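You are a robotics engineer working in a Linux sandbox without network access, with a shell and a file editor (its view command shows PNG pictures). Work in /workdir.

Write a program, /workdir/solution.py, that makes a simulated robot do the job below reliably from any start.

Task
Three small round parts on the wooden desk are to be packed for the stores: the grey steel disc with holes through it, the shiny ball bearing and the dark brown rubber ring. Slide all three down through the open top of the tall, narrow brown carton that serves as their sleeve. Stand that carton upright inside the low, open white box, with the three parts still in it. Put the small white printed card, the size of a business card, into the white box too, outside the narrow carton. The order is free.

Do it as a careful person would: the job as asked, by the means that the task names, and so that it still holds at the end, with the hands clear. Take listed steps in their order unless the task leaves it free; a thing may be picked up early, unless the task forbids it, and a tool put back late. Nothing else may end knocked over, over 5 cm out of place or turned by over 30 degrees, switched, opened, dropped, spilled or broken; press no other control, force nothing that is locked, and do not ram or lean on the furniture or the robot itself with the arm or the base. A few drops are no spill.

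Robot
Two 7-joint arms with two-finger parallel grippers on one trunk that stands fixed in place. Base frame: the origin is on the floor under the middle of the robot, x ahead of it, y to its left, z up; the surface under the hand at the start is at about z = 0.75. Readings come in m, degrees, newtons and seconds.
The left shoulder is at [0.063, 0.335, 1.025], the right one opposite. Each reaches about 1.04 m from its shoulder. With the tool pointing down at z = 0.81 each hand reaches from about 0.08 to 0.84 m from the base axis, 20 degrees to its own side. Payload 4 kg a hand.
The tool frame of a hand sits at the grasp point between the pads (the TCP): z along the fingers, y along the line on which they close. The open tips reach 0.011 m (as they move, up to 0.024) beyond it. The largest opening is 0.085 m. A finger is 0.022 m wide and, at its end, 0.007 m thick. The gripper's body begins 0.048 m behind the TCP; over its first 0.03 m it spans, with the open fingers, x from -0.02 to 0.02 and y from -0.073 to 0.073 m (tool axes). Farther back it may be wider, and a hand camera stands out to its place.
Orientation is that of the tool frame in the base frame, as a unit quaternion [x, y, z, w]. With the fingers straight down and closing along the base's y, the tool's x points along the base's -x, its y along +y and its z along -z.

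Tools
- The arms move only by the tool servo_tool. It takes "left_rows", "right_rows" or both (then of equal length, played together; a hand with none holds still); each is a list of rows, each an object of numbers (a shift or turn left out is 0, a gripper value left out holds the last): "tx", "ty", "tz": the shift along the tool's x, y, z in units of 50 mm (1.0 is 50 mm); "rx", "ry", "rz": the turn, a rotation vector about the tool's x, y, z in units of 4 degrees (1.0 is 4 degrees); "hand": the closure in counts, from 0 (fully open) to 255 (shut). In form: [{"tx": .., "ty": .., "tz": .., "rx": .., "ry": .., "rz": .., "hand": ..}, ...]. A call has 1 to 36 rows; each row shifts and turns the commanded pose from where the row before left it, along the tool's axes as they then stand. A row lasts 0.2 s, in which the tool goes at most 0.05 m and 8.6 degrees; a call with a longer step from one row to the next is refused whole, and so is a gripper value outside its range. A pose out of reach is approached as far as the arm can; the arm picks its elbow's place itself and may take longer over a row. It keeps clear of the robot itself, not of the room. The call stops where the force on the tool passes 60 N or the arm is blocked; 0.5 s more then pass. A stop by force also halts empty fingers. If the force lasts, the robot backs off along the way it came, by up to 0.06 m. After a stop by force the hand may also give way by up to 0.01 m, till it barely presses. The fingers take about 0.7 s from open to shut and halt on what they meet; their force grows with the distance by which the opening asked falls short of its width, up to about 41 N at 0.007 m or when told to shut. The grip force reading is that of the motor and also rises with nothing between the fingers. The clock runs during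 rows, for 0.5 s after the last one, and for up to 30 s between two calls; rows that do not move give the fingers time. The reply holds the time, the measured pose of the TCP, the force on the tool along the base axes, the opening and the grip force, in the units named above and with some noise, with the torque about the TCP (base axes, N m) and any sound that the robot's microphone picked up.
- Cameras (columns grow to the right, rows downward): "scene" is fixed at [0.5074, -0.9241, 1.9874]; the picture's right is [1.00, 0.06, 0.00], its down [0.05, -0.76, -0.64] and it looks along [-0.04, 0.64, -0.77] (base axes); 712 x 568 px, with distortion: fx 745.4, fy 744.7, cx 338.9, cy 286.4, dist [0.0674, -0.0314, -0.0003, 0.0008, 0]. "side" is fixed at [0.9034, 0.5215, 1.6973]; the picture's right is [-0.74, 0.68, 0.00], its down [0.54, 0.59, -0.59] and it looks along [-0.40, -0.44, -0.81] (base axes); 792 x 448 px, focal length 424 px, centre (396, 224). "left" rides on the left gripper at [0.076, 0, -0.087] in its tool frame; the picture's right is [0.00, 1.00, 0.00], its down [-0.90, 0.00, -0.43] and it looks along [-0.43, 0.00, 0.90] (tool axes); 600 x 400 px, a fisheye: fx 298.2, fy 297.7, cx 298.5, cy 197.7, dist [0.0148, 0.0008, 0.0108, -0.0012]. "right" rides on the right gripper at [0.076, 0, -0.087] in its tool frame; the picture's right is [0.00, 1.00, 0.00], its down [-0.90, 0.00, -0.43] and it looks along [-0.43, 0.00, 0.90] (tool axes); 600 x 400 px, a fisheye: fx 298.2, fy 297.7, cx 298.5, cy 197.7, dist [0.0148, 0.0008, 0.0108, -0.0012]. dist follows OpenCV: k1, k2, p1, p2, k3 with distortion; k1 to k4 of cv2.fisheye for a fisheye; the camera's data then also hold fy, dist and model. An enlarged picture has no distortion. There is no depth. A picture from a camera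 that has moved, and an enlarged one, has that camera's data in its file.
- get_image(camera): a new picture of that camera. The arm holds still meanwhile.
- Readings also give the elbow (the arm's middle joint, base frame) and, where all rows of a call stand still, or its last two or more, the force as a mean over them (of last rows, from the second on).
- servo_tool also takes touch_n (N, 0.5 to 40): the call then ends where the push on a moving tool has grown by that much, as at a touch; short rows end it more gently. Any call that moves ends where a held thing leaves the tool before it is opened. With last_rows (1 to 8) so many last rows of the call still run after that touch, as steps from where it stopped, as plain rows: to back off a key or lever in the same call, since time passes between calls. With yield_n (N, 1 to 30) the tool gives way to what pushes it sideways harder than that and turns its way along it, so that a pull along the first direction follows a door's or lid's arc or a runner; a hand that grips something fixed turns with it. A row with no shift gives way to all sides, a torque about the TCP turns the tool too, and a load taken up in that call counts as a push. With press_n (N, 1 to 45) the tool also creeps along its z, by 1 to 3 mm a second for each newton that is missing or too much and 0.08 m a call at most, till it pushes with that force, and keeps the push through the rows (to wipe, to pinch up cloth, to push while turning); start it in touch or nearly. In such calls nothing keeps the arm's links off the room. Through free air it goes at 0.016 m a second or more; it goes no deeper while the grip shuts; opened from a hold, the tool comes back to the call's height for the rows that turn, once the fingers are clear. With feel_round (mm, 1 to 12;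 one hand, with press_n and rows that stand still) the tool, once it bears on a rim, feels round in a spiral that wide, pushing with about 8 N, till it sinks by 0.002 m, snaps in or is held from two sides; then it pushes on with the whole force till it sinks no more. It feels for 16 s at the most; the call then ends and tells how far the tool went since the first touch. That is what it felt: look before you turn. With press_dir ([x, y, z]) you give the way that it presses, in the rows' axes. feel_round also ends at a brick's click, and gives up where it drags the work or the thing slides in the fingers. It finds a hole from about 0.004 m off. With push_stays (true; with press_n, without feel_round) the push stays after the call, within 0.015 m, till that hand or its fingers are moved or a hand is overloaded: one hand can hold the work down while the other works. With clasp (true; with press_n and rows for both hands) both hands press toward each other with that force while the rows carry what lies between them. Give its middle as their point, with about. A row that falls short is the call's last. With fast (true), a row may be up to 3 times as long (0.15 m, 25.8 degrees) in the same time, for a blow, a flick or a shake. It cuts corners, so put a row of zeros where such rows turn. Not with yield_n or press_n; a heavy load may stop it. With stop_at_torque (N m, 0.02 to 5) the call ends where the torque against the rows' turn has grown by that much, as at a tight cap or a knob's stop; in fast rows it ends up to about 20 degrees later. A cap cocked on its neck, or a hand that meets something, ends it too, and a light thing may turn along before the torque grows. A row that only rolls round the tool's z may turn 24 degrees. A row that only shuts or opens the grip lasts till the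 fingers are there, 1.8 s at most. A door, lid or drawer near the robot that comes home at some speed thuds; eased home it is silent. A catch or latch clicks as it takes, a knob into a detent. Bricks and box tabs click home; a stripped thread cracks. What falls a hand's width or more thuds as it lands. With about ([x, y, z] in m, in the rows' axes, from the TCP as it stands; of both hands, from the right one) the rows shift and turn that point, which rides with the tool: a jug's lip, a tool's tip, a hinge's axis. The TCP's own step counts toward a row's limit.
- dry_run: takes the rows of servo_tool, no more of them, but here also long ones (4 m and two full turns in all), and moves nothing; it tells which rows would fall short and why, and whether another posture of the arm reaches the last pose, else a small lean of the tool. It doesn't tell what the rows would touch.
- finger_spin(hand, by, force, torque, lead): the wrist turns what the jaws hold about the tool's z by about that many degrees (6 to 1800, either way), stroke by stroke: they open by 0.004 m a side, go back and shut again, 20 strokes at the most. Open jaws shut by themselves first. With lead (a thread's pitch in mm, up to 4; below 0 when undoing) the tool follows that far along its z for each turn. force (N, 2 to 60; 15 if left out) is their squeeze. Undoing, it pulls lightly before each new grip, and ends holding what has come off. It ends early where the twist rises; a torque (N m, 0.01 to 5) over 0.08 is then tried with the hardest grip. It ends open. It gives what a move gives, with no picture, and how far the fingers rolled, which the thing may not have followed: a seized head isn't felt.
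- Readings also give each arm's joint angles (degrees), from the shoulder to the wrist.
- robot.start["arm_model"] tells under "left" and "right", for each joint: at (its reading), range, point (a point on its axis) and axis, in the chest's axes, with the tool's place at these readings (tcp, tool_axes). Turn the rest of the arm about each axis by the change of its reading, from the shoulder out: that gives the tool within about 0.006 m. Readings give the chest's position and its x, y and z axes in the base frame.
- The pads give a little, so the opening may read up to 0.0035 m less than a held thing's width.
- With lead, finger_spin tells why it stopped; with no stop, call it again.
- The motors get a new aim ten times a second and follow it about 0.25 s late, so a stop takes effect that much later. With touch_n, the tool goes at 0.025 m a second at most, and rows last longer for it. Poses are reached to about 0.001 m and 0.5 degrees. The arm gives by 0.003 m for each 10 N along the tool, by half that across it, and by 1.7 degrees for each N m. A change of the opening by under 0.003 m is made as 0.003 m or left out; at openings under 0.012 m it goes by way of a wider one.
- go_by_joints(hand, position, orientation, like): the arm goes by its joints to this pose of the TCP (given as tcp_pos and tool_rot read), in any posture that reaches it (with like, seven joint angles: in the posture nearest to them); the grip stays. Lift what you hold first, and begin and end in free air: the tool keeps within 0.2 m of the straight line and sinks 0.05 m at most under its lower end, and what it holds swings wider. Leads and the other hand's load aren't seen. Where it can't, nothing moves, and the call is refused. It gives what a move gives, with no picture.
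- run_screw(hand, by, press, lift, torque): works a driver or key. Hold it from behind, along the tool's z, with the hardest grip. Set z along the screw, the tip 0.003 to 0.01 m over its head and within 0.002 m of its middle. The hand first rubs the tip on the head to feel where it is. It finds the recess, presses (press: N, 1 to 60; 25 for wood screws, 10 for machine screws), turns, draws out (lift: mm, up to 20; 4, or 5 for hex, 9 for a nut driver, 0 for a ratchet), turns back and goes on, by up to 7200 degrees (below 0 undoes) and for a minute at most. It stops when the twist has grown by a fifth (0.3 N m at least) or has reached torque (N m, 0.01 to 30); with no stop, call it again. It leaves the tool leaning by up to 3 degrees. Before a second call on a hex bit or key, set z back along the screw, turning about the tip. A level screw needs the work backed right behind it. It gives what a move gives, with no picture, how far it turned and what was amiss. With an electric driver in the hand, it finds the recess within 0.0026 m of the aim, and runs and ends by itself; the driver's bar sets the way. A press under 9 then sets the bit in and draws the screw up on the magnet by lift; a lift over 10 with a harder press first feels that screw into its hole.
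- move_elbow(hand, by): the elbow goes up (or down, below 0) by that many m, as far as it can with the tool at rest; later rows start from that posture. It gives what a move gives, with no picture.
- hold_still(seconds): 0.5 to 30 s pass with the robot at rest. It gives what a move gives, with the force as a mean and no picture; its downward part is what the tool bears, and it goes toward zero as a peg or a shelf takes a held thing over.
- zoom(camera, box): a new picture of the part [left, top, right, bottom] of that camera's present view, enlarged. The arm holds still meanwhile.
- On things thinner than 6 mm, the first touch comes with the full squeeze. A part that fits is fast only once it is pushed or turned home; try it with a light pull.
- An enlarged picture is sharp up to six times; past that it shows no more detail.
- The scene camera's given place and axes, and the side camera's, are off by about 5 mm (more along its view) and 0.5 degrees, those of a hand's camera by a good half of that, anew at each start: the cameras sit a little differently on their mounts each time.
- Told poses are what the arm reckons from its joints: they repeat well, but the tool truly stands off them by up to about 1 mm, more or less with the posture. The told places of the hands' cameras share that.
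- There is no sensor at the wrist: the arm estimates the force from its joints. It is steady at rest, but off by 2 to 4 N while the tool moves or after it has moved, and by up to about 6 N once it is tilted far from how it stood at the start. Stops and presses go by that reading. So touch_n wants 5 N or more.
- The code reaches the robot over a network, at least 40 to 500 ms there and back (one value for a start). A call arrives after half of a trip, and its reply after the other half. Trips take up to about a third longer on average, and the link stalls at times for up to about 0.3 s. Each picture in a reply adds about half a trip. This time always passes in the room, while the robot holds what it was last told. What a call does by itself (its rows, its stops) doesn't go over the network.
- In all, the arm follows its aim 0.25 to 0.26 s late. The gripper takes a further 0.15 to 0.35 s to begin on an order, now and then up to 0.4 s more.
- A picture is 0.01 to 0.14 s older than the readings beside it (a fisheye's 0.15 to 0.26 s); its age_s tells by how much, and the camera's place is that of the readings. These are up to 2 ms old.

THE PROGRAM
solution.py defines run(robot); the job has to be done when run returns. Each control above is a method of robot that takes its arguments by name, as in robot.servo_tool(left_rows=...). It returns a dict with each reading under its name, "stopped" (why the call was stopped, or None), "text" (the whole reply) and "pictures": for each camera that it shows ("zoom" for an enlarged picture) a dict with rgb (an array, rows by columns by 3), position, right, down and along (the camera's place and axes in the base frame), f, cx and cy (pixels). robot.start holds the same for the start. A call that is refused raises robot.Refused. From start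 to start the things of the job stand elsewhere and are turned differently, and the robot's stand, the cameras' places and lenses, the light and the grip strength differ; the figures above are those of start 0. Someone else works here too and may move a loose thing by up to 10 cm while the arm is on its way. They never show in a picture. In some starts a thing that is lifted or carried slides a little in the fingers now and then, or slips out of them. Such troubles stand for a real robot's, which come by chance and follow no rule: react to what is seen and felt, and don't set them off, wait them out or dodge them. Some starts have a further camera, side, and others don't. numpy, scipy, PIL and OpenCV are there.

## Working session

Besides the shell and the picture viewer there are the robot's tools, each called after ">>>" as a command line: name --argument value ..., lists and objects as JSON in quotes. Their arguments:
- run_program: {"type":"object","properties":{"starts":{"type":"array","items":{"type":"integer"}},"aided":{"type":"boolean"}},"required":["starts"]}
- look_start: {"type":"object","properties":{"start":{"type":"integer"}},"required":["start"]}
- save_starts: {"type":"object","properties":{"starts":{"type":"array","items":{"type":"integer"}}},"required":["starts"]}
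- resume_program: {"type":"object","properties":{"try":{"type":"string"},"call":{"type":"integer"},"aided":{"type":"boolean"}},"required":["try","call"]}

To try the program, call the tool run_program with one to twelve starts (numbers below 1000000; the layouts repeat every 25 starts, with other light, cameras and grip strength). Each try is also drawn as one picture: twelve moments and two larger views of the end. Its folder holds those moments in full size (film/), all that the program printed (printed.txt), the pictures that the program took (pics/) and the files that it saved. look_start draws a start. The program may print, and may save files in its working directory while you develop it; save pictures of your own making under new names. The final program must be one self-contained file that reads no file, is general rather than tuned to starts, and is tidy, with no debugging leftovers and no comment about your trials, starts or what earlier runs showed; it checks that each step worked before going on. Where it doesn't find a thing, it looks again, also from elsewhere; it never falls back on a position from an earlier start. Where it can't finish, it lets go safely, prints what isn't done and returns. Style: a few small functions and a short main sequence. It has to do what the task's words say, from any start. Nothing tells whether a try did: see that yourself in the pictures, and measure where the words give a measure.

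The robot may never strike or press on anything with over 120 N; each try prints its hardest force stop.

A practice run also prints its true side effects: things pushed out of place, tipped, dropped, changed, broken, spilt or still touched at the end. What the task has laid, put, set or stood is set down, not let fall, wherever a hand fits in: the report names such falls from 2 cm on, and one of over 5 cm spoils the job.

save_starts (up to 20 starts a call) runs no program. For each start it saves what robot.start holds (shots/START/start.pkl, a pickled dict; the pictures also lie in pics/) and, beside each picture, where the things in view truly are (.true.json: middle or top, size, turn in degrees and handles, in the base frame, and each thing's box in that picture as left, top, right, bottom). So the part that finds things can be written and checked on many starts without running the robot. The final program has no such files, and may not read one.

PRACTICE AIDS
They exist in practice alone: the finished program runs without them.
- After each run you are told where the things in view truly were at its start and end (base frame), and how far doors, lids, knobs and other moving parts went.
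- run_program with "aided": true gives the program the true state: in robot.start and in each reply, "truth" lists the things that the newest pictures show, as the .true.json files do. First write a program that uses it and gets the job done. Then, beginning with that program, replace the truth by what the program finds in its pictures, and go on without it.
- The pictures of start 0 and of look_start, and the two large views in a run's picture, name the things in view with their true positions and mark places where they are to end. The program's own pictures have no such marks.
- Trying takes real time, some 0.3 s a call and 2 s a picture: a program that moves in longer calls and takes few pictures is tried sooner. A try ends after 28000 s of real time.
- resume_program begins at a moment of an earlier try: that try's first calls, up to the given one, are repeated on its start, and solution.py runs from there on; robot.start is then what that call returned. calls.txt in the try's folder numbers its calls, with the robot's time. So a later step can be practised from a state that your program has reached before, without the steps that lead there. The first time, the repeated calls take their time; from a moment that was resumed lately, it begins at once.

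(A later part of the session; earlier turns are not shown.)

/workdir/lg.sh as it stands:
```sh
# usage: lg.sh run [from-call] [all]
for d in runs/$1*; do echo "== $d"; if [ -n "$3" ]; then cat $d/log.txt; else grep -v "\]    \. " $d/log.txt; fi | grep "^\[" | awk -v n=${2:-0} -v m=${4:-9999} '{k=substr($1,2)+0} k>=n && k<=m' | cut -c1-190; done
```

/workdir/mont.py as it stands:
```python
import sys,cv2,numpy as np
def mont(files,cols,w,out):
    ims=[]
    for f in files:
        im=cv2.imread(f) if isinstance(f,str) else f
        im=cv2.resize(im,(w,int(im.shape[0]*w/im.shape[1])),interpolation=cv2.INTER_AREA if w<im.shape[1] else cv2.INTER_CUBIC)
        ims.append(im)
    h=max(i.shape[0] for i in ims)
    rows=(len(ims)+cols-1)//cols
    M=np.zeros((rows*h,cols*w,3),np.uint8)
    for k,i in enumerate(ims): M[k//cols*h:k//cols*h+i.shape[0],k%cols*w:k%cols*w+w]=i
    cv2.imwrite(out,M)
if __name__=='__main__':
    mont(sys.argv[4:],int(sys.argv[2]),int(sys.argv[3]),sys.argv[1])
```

>>> run_program --starts '[50,51]' --aided true

```text
start 50: the program ran to its end; ended at 107 s after 66 calls; force stops 0; side effects: none; picture: runs/011_start50/film.png
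truly, at the start (base frame, m): threading die middle [0.407, 0.264, 0.757], turned -137.0 degrees; narrow carton middle [0.61, 0.223, 0.835], turned -179.0 degrees; ball bearing middle [0.589, -0.038, 0.756], turned -138.0 degrees; oil seal middle [0.465, 0.139, 0.754], turned -143.0 degrees; small white box top [0.611, -0.322, 0.754], turned -116.0 degrees; supplier card middle [0.695, 0.33, 0.75], turned 9.0 degrees; small white box middle [0.611, -0.322, 0.785], turned -116.0 degrees
truly, at the end (base frame, m): threading die middle [0.407, 0.264, 0.757], turned -137.0 degrees; narrow carton middle [0.612, 0.223, 0.835], turned -180.0 degrees; ball bearing middle [0.617, 0.226, 0.773], turned 19.0 degrees; oil seal middle [0.465, 0.139, 0.754], turned -143.0 degrees; small white box top [0.611, -0.322, 0.754], turned -116.0 degrees; supplier card middle [0.695, 0.33, 0.75], turned 9.0 degrees; small white box middle [0.611, -0.322, 0.785], turned -116.0 degrees; far pedestal top drawer middle [0.509, 0.357, 0.578], slid to 0.02 (shut 0.0, open 0.4); small mug middle [0.797, 0.248, 0.793], turned -21.0 degrees; desk chair seat middle [0.376, -0.189, 0.599], turned to -0.0 degrees (shut -170.0, open 170.0)
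truly, parts that move: desk chair seat turns from -170 (shut) to 170 (open) degrees: -0 at the start, -0 to -0 on the way, -0 at the end; far pedestal top drawer slides from 0 (shut) to 400 (open) mm: 20 at the start, 20 to 20 on the way, 20 at the end
ere it was expected")
<run_path>.Setback: the part is not where it was expected

start 51: the program ran to its end; ended at 598 s after 349 calls; force stops 0; side effects: none; picture: runs/011_start51/film.png
truly, at the start (base frame, m): threading die middle [0.586, 0.064, 0.757], turned -35.0 degrees; narrow carton middle [0.723, 0.124, 0.835], turned 148.0 degrees; ball bearing middle [0.542, -0.017, 0.756], turned -112.0 degrees; oil seal middle [0.765, 0.044, 0.754], turned 172.0 degrees; small white box top [0.694, -0.107, 0.754], turned -122.0 degrees; supplier card middle [0.744, 0.322, 0.75], turned 13.0 degrees; small white box middle [0.694, -0.107, 0.785], turned -122.0 degrees
truly, at the end (base frame, m): threading die middle [0.657, -0.079, 0.777], turned 59.0 degrees; narrow carton middle [0.664, -0.093, 0.839], turned 149.0 degrees; ball bearing middle [0.673, -0.101, 0.778], turned -117.0 degrees; oil seal middle [0.765, 0.044, 0.754], turned 172.0 degrees; small white box top [0.695, -0.107, 0.754], turned -122.0 degrees; supplier card middle [0.722, -0.129, 0.754], turned -31.0 degrees; small white box middle [0.695, -0.107, 0.785], turned -122.0 degrees
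truly, parts that move: desk chair seat turns from -170 (shut) to 170 (open) degrees: -0 at the start, -0 to -0 on the way, -0 at the end; far pedestal top drawer slides from 0 (shut) to 400 (open) mm: 20 at the start, 20 to 20 on the way, 20 at the end; far pedestal middle drawer slides from 0 (shut) to 400 (open) mm: 0 at the start, 0 to 0 on the way, 0 at the end
```

```bash
cd /workdir; bash lg.sh 011 36
```

```text
== runs/011_start50
[40 67s] FIND part 1 [ 0.592 -0.034  0.   ] 0.78 err ring [3.2 3.9] -0.0
[44 74s]       TRUTH ball bearing [0.586, -0.041, 0.811] yaw -138.0 tilt 0  in right tool [ 6.1  1.  19. ]
[44 74s] > insert_part
[45 76s]       TRUTH ball bearing [0.586, -0.042, 1.099] yaw -138.0 tilt 0  in right tool [ 5.7  0.1 19.8]
[45 76s] REFUSED go_by_joints it found no way there; nothing moved [ 72.  40.   0.  56.  50.  72. -82.]
[46 79s]       TRUTH ball bearing [0.57, 0.055, 1.103] yaw -88.0 tilt 31  in right tool [ 4.3  1.5 19.7]
[47 81s]       TRUTH ball bearing [0.498, 0.22, 1.109] yaw -31.0 tilt 59  in right tool [ 2.6  1.8 19.9]
[48 83s]       TRUTH ball bearing [0.499, 0.22, 0.987] yaw -31.0 tilt 60  in right tool [ 3.2  1.5 20.3]
[50 84s] FIND carton 1 [0.612 0.226 0.9  ] 0.74 err rton [1.6 3.3] -0.1
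[51 86s]       TRUTH ball bearing [0.613, 0.224, 0.967] yaw -31.0 tilt 59  in right tool [ 3.4  1.7 20.1]
[52 88s]       TRUTH ball bearing [0.612, 0.224, 0.937] yaw -31.0 tilt 59  in right tool [ 3.3  2.2 20. ]
[53 90s] HEARD thud
[53 90s]       TRUTH ball bearing [0.617, 0.226, 0.773] yaw 19.0 tilt 57 
[59 97s] FIND carton 1 [0.613 0.225 0.45 ] 0.83 err rton [1.3 2.3] 0.4
[59 97s] > pick_part 1
[65 107s] FIND part 1 
[65 107s] SETBACK the part is not where it was expected
[65 107s] CRASH Traceback (most recent call last):
[65 107s] cpu 8.789853729
== runs/011_start51
[40 68s] FIND part 1 [ 0.544 -0.016  0.   ] 0.82 err ring [1.5 1.3] -0.0
[44 74s]       TRUTH ball bearing [0.54, -0.018, 0.812] yaw -113.0 tilt 0  in right tool [ 4.2  0.1 18.9]
[44 74s] > insert_part
[45 76s]       TRUTH ball bearing [0.541, -0.018, 1.1] yaw -113.0 tilt 0  in right tool [ 3.7 -0.3 19.7]
[45 76s] REFUSED go_by_joints it found no way there; nothing moved [ 64.  53.   0.  37.  60.  87. -88.]
[46 79s]       TRUTH ball bearing [0.593, 0.013, 1.104] yaw -80.0 tilt 36  in right tool [ 3.3 -0.  19.2]
[47 81s]       TRUTH ball bearing [0.611, 0.147, 1.114] yaw -43.0 tilt 70  in right tool [ 4.5 -0.5 19.1]
[48 83s]       TRUTH ball bearing [0.62, 0.166, 0.99] yaw -43.0 tilt 70  in right tool [ 3.7 -0.3 19.2]
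[50 84s] FIND carton 1 [  0.724   0.124 147.188] 0.65 err rton [0.5 0.2] -0.8
[51 86s]       TRUTH ball bearing [0.725, 0.124, 0.969] yaw -43.0 tilt 70  in right tool [ 4.1 -0.3 19.5]
[52 88s]       TRUTH ball bearing [0.725, 0.124, 0.939] yaw -43.0 tilt 70  in right tool [ 3.5 -0.3 19.4]
[53 90s] HEARD thud
[53 90s]       TRUTH ball bearing [0.716, 0.118, 0.774] yaw -112.0 tilt 89 
[59 98s] FIND carton 1 [  0.723   0.125 147.975] 0.82 err rton [0.7 0.8] -0.0
[59 98s] > pick_part 0
[65 111s] FIND part 1 [0.587 0.067 0.   ] 0.83 err  die [1.3 2.7] 0.0
[69 117s]       TRUTH threading die [0.588, 0.064, 0.812] yaw -35.0 tilt 0  in right tool [ 5.5  0.5 18.2]
[69 117s] > insert_part
[70 120s]       TRUTH threading die [0.588, 0.064, 1.1] yaw -35.0 tilt 0  in right tool [ 5.9  0.1 18.7]
[70 120s] REFUSED go_by_joints it found no way there; nothing moved [ 64.  53.   0.  37.  60.  87. -88.]
[71 122s]       TRUTH threading die [0.589, 0.039, 1.105] yaw 9.0 tilt 41  in right tool [ 5.6  0.5 18.6]
[72 125s]       TRUTH threading die [0.61, 0.147, 1.115] yaw 64.0 tilt 80  in right tool [ 5.1 -0.3 18.2]
[73 127s]       TRUTH threading die [0.62, 0.167, 0.992] yaw 64.0 tilt 80  in right tool [ 5.3 -0.3 18.4]
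[75 128s] FIND carton 1 [  0.723   0.124 147.3  ] 0.66 err rton [1.3 0.3] -0.7
[76 130s]       TRUTH threading die [0.723, 0.125, 0.972] yaw 64.0 tilt 80  in right tool [ 5.3 -0.2 17.9]
[77 132s]       TRUTH threading die [0.724, 0.125, 0.941] yaw 64.0 tilt 80  in right tool [ 5.3 -0.5 18.7]
[78 133s] HEARD thud
[78 133s]       TRUTH threading die [0.717, 0.145, 0.772] yaw 58.0 tilt 90 
[78 133s]       TRUTH narrow carton [0.722, 0.127, 0.835] yaw 148.0 tilt 0 
[78 133s]       TRUTH ball bearing [0.727, 0.112, 0.774] yaw -118.0 tilt 90 
[84 142s] FIND carton 1 [  0.723   0.128 147.412] 0.82 err rton [0.6 1. ] -0.6
[84 142s] > shift_carton
[84 142s] > pick_carton
[90 152s] FIND carton 1 [  0.721   0.129 146.963] 0.91 err rton [-0.7  1.9] -1.0
[95 161s]       TRUTH threading die [0.716, 0.145, 0.802] yaw 57.0 tilt 91 
[95 161s]       TRUTH narrow carton [0.721, 0.128, 0.865] yaw 148.0 tilt 1  in right tool [-33.3   0.2  56.5]
[95 161s]       TRUTH ball bearing [0.73, 0.117, 0.803] yaw -118.0 tilt 91 
[95 161s] > stand_carton
[96 164s]       TRUTH threading die [0.527, 0.071, 0.802] yaw 91.0 tilt 90 
[96 164s]       TRUTH narrow carton [0.54, 0.059, 0.864] yaw -179.0 tilt 0  in right tool [-33.5   0.2  57.5]
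[96 164s]       TRUTH ball bearing [0.553, 0.05, 0.804] yaw -85.0 tilt 90 
[97 166s]       TRUTH threading die [0.527, 0.072, 0.772] yaw 91.0 tilt 90 
[97 166s]       TRUTH narrow carton [0.541, 0.06, 0.835] yaw -179.0 tilt 0  in right tool [-33.5   0.9  57.2]
[97 166s]       TRUTH ball bearing [0.554, 0.051, 0.774] yaw -85.0 tilt 90 
[101 171s] FIND carton 1 [0.54  0.061 0.787] 0.86 err rton [-1.1  1.3] -0.2
[101 171s] > shift_carton
[101 171s] > pick_carton
[108 184s] FIND carton 1 [0.541 0.061 0.9  ] 0.90 err rton [0.3 1.3] -0.1
[113 192s]       TRUTH threading die [0.528, 0.072, 0.803] yaw 91.0 tilt 90 
[113 192s]       TRUTH narrow carton [0.542, 0.061, 0.865] yaw -179.0 tilt 0  in left tool [-16.5  -0.1  63.3]
[113 192s]       TRUTH ball bearing [0.554, 0.052, 0.805] yaw -85.0 tilt 90 
[113 192s] > stand_carton
[114 193s]       TRUTH threading die [0.526, 0.07, 0.803] yaw 90.0 tilt 90 
[114 193s]       TRUTH narrow carton [0.54, 0.058, 0.865] yaw -180.0 tilt 0  in left tool [-15.4   0.1  63.5]
[114 193s]       TRUTH ball bearing [0.552, 0.049, 0.804] yaw -86.0 tilt 90 
[115 196s]       TRUTH threading die [0.526, 0.07, 0.773] yaw 90.0 tilt 90 
[115 196s]       TRUTH narrow carton [0.54, 0.058, 0.835] yaw -180.0 tilt 0  in left tool [-15.6   0.4  63.1]
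[115 196s]       TRUTH ball bearing [0.552, 0.049, 0.774] yaw -86.0 tilt 90 
[119 200s] FIND carton 1 [0.539 0.059 0.337] 0.90 err rton [-0.6  0.4] 0.3
[119 200s] > shift_carton
[119 200s] > pick_carton
[125 206s] FIND carton 1 [0.54  0.06  0.225] 0.92 err rton [-0.4  0.6] 0.2
[130 215s]       TRUTH threading die [0.526, 0.071, 0.803] yaw 90.0 tilt 91 
[130 215s]       TRUTH narrow carton [0.539, 0.059, 0.865] yaw -180.0 tilt 1  in left tool [-16.1   0.6  63.5]
[130 215s]       TRUTH ball bearing [0.553, 0.05, 0.805] yaw -86.0 tilt 91 
[130 215s] > stand_carton
[132 218s]       TRUTH threading die [0.527, 0.071, 0.773] yaw 90.0 tilt 90 
[132 218s]       TRUTH narrow carton [0.54, 0.059, 0.835] yaw -180.0 tilt 0  in left tool [-16.2   0.3  63.1]
[132 218s]       TRUTH ball bearing [0.553, 0.05, 0.774] yaw -86.0 tilt 90 
[136 222s] FIND carton 1 [0.54 0.06 0.  ] 0.90 err rton [-0.3  1.1] 0.0
[136 222s] > shift_carton
[136 222s] > pick_carton
[142 228s] FIND carton 1 [0.54 0.06 0.  ] 0.90 err rton [0.3 1.3] 0.0
[147 237s]       TRUTH threading die [0.526, 0.071, 0.804] yaw 90.0 tilt 90 
[147 237s]       TRUTH narrow carton [0.54, 0.06, 0.866] yaw -180.0 tilt 0  in left tool [-15.9   0.3  62.7]
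[147 237s]       TRUTH ball bearing [0.552, 0.051, 0.805] yaw -86.0 tilt 90 
[147 237s] > stand_carton
[149 240s]       TRUTH threading die [0.526, 0.07, 0.773] yaw 90.0 tilt 90 
[149 240s]       TRUTH narrow carton [0.54, 0.059, 0.835] yaw -180.0 tilt 0  in left tool [-16.1   0.4  62.9]
[149 240s]       TRUTH ball bearing [0.553, 0.05, 0.774] yaw -86.0 tilt 90 
[153 245s] FIND carton 1 [0.54  0.06  0.225] 0.91 err rton [-0.4  0.5] 0.2
[153 245s] > shift_carton
[153 245s] > pick_carton
[159 251s] FIND carton 1 [0.539 0.06  0.45 ] 0.92 err rton [-0.6  0.8] 0.4
[164 259s]       TRUTH threading die [0.525, 0.07, 0.803] yaw 90.0 tilt 90 
[164 259s]       TRUTH narrow carton [0.539, 0.059, 0.865] yaw -180.0 tilt 0  in left tool [-16.2   0.   63.5]
[164 259s]       TRUTH ball bearing [0.551, 0.05, 0.804] yaw -86.0 tilt 90 
[164 259s] > stand_carton
[166 262s]       TRUTH threading die [0.527, 0.07, 0.772] yaw 90.0 tilt 90 
[166 262s]       TRUTH narrow carton [0.54, 0.058, 0.835] yaw 180.0 tilt 0  in left tool [-15.7   1.   63.7]
[166 262s]       TRUTH ball bearing [0.553, 0.049, 0.774] yaw -86.0 tilt 90 
[170 267s] FIND carton 1 [ 0.54   0.059 -0.225] 0.90 err rton [0.5 1.1] -0.2
[170 267s] > shift_carton
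[170 267s] > pick_carton
[176 273s] FIND carton 1 [ 0.54   0.06  -0.225] 0.92 err rton [0.1 1.5] -0.2
[181 281s]       TRUTH threading die [0.526, 0.07, 0.804] yaw 90.0 tilt 90 
[181 281s]       TRUTH narrow carton [0.539, 0.058, 0.866] yaw 180.0 tilt 0  in left tool [-15.6   0.8  63.1]
[181 281s]       TRUTH ball bearing [0.552, 0.049, 0.805] yaw -86.0 tilt 90 
[181 281s] > stand_carton
[183 284s]       TRUTH threading die [0.526, 0.07, 0.772] yaw 90.0 tilt 90 
[183 284s]       TRUTH narrow carton [0.54, 0.058, 0.835] yaw 180.0 tilt 0  in left tool [-15.3   0.6  63.3]
[183 284s]       TRUTH ball bearing [0.552, 0.049, 0.774] yaw -86.0 tilt 90 
[187 289s] FIND carton 1 [ 0.54   0.059 -0.112] 0.91 err rton [-0.4  1.4] -0.1
[192 298s] FIND card 1 [ 0.743  0.323 13.463] 0.91 err card [-0.8  0.9] 0.5
[192 298s] > slide_card
[199 317s]       TRUTH supplier card [0.62, 0.411, 0.75] yaw 22.0 tilt 0  in left tool [-5.   1.9 27.4]
[200 319s]       TRUTH supplier card [0.616, 0.412, 0.75] yaw 22.0 tilt 0  in left tool [-9.2  3.1 39.4]
[205 329s] FIND card 1 [ 0.615  0.414 21.637] 0.92 err card [-0.9  1.8] -0.4
[205 329s] > slide_card
[212 347s]       TRUTH supplier card [0.48, 0.509, 0.75] yaw 34.0 tilt 0  in left tool [ 1.6 -2.2 25.3]
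[213 349s]       TRUTH supplier card [0.477, 0.51, 0.75] yaw 34.0 tilt 0  in left tool [ 2.3 -1.9 40.2]
[218 358s] FIND card 1 [ 0.476  0.511 33.638] 0.89 err card [-0.8  1.3] -0.4
[218 358s] > slide_card
[225 372s]       TRUTH supplier card [0.471, 0.541, 0.75] yaw 34.0 tilt 0  in left tool [-0.4 -5.3 25.3]
[231 383s] FIND card 1 [ 0.468  0.544 34.088] 0.89 err card [-1.5  1.8] 0.1
[231 383s] > slide_card
[244 407s] FIND card 1 [ 0.467  0.547 33.413] 0.88 err card [-1.1  0.9] 0.4
[244 407s] > slide_card
[257 431s] FIND card 1 [ 0.466  0.55  33.262] 0.88 err card [-1.1  2. ] 0.3
[257 431s] > pinch_card
[266 449s]       TRUTH supplier card [0.467, 0.548, 0.766] yaw 33.0 tilt 0  in left tool [-9.   0.6 50. ]
[267 450s]       TRUTH supplier card [0.503, 0.494, 0.832] yaw 33.0 tilt 0  in left tool [-8.7  0.2 49.8]
[267 450s] > hand_over
[268 453s]       TRUTH supplier card [0.503, 0.494, 1.12] yaw 33.0 tilt 0  in left tool [-8.8  0.3 49.7]
[269 457s]       TRUTH supplier card [0.622, 0.058, 1.122] yaw 45.0 tilt 0  in left tool [-8.6  3.2 50.4]
[276 477s] > lay_card
[277 484s] REFUSED go_by_joints it found no way there; nothing moved [31. 41.  0. 43. 32. 79. 25.]
[278 490s]       TRUTH supplier card [0.779, 0.013, 1.097] yaw 23.0 tilt 83  in right tool [-5.7 -0.  32.6]
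[279 494s]       TRUTH supplier card [0.735, -0.137, 1.093] yaw -31.0 tilt 126  in right tool [-5.5  0.3 32.7]
[280 496s]       TRUTH supplier card [0.735, -0.137, 0.9] yaw -31.0 tilt 126  in right tool [-5.6  0.7 32.5]
[282 496s] FIND box 1 [ 0.694 -0.106 58.35 ] 0.90 err  box [0.2 1.4] 0.4
[283 498s]       TRUTH supplier card [0.734, -0.136, 0.86] yaw -31.0 tilt 126  in right tool [-5.3  0.4 32.6]
[284 502s]       TRUTH supplier card [0.733, -0.136, 0.78] yaw -31.0 tilt 126  in right tool [-5.4  0.8 32.3]
[285 504s]       TRUTH supplier card [0.731, -0.134, 0.775] yaw -32.0 tilt 131  in right tool [-4.8 -4.3 34.8]
[286 506s]       TRUTH supplier card [0.722, -0.129, 0.754] yaw -31.0 tilt 180  in right tool [ -5.9 -25.1  75.8]
[291 515s] FIND box 1 [ 0.695 -0.106 58.069] 0.83 err  box [0.8 0.7] 0.1
[291 515s] FIND card 1 [  0.723  -0.128 148.65 ] 0.76 err card [0.6 0.5] -0.4
[291 515s] > box_carton
[291 515s] > pick_carton
[297 527s] FIND carton 1 [ 0.54   0.058 -0.675] 0.91 err rton [-0.4 -0.4] -0.7
[302 536s]       TRUTH threading die [0.526, 0.07, 0.878] yaw 90.0 tilt 90 
[302 536s]       TRUTH narrow carton [0.54, 0.058, 0.94] yaw 180.0 tilt 0  in right tool [15.6 -0.4 63.3]
[302 536s]       TRUTH ball bearing [0.552, 0.049, 0.879] yaw -86.0 tilt 90 
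[303 539s]       TRUTH threading die [0.661, -0.073, 0.878] yaw 59.0 tilt 90 
[303 539s]       TRUTH narrow carton [0.667, -0.089, 0.94] yaw 149.0 tilt 0  in right tool [16.4 -0.  63.2]
[303 539s]       TRUTH ball bearing [0.677, -0.096, 0.879] yaw -117.0 tilt 90 
[305 540s] FIND box 1 [ 0.692 -0.11  58.406] 0.63 err  box [-1.8 -3.2] 0.4
[305 540s] > stand_carton
[306 541s]       TRUTH threading die [0.658, -0.077, 0.879] yaw 59.0 tilt 90 
[306 541s]       TRUTH narrow carton [0.665, -0.092, 0.941] yaw 149.0 tilt 0  in right tool [15.5 -0.2 62.9]
[306 541s]       TRUTH ball bearing [0.675, -0.1, 0.88] yaw -117.0 tilt 90 
[307 547s]       TRUTH threading die [0.657, -0.079, 0.777] yaw 59.0 tilt 90 
[307 547s]       TRUTH narrow carton [0.664, -0.093, 0.839] yaw 149.0 tilt 0  in right tool [16.3  0.6 62.8]
[307 547s]       TRUTH ball bearing [0.673, -0.101, 0.778] yaw -117.0 tilt 90 
[311 552s] FIND carton 1 [  0.664  -0.094 149.662] 0.83 err rton [-0.5 -1. ] 0.7
[311 552s] > survey
[346 598s] FIND box 10 [ 0.696 -0.106 58.462] 0.83 err  box [1.  0.6] 0.5
[346 598s] FIND carton 10 [  0.664  -0.093 148.875] 0.85 err rton [0.  0.3] -0.1
[346 598s] FIND card 10 
[346 598s] FIND part 10 [0.766 0.045 0.   ] 0.77 err seal [1.2 0.6] 0.0
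[346 598s] cpu 20.736892632
```

```bash
cd /workdir && ls runs/011_start51/pics/*.png | wc -l; python3 mont.py v/a.jpg 3 520 $(ls runs/011_start50/pics/*.png | tail -3) $(ls runs/011_start51/pics/*.png | tail -16 | head -6)
```

```text
53
```

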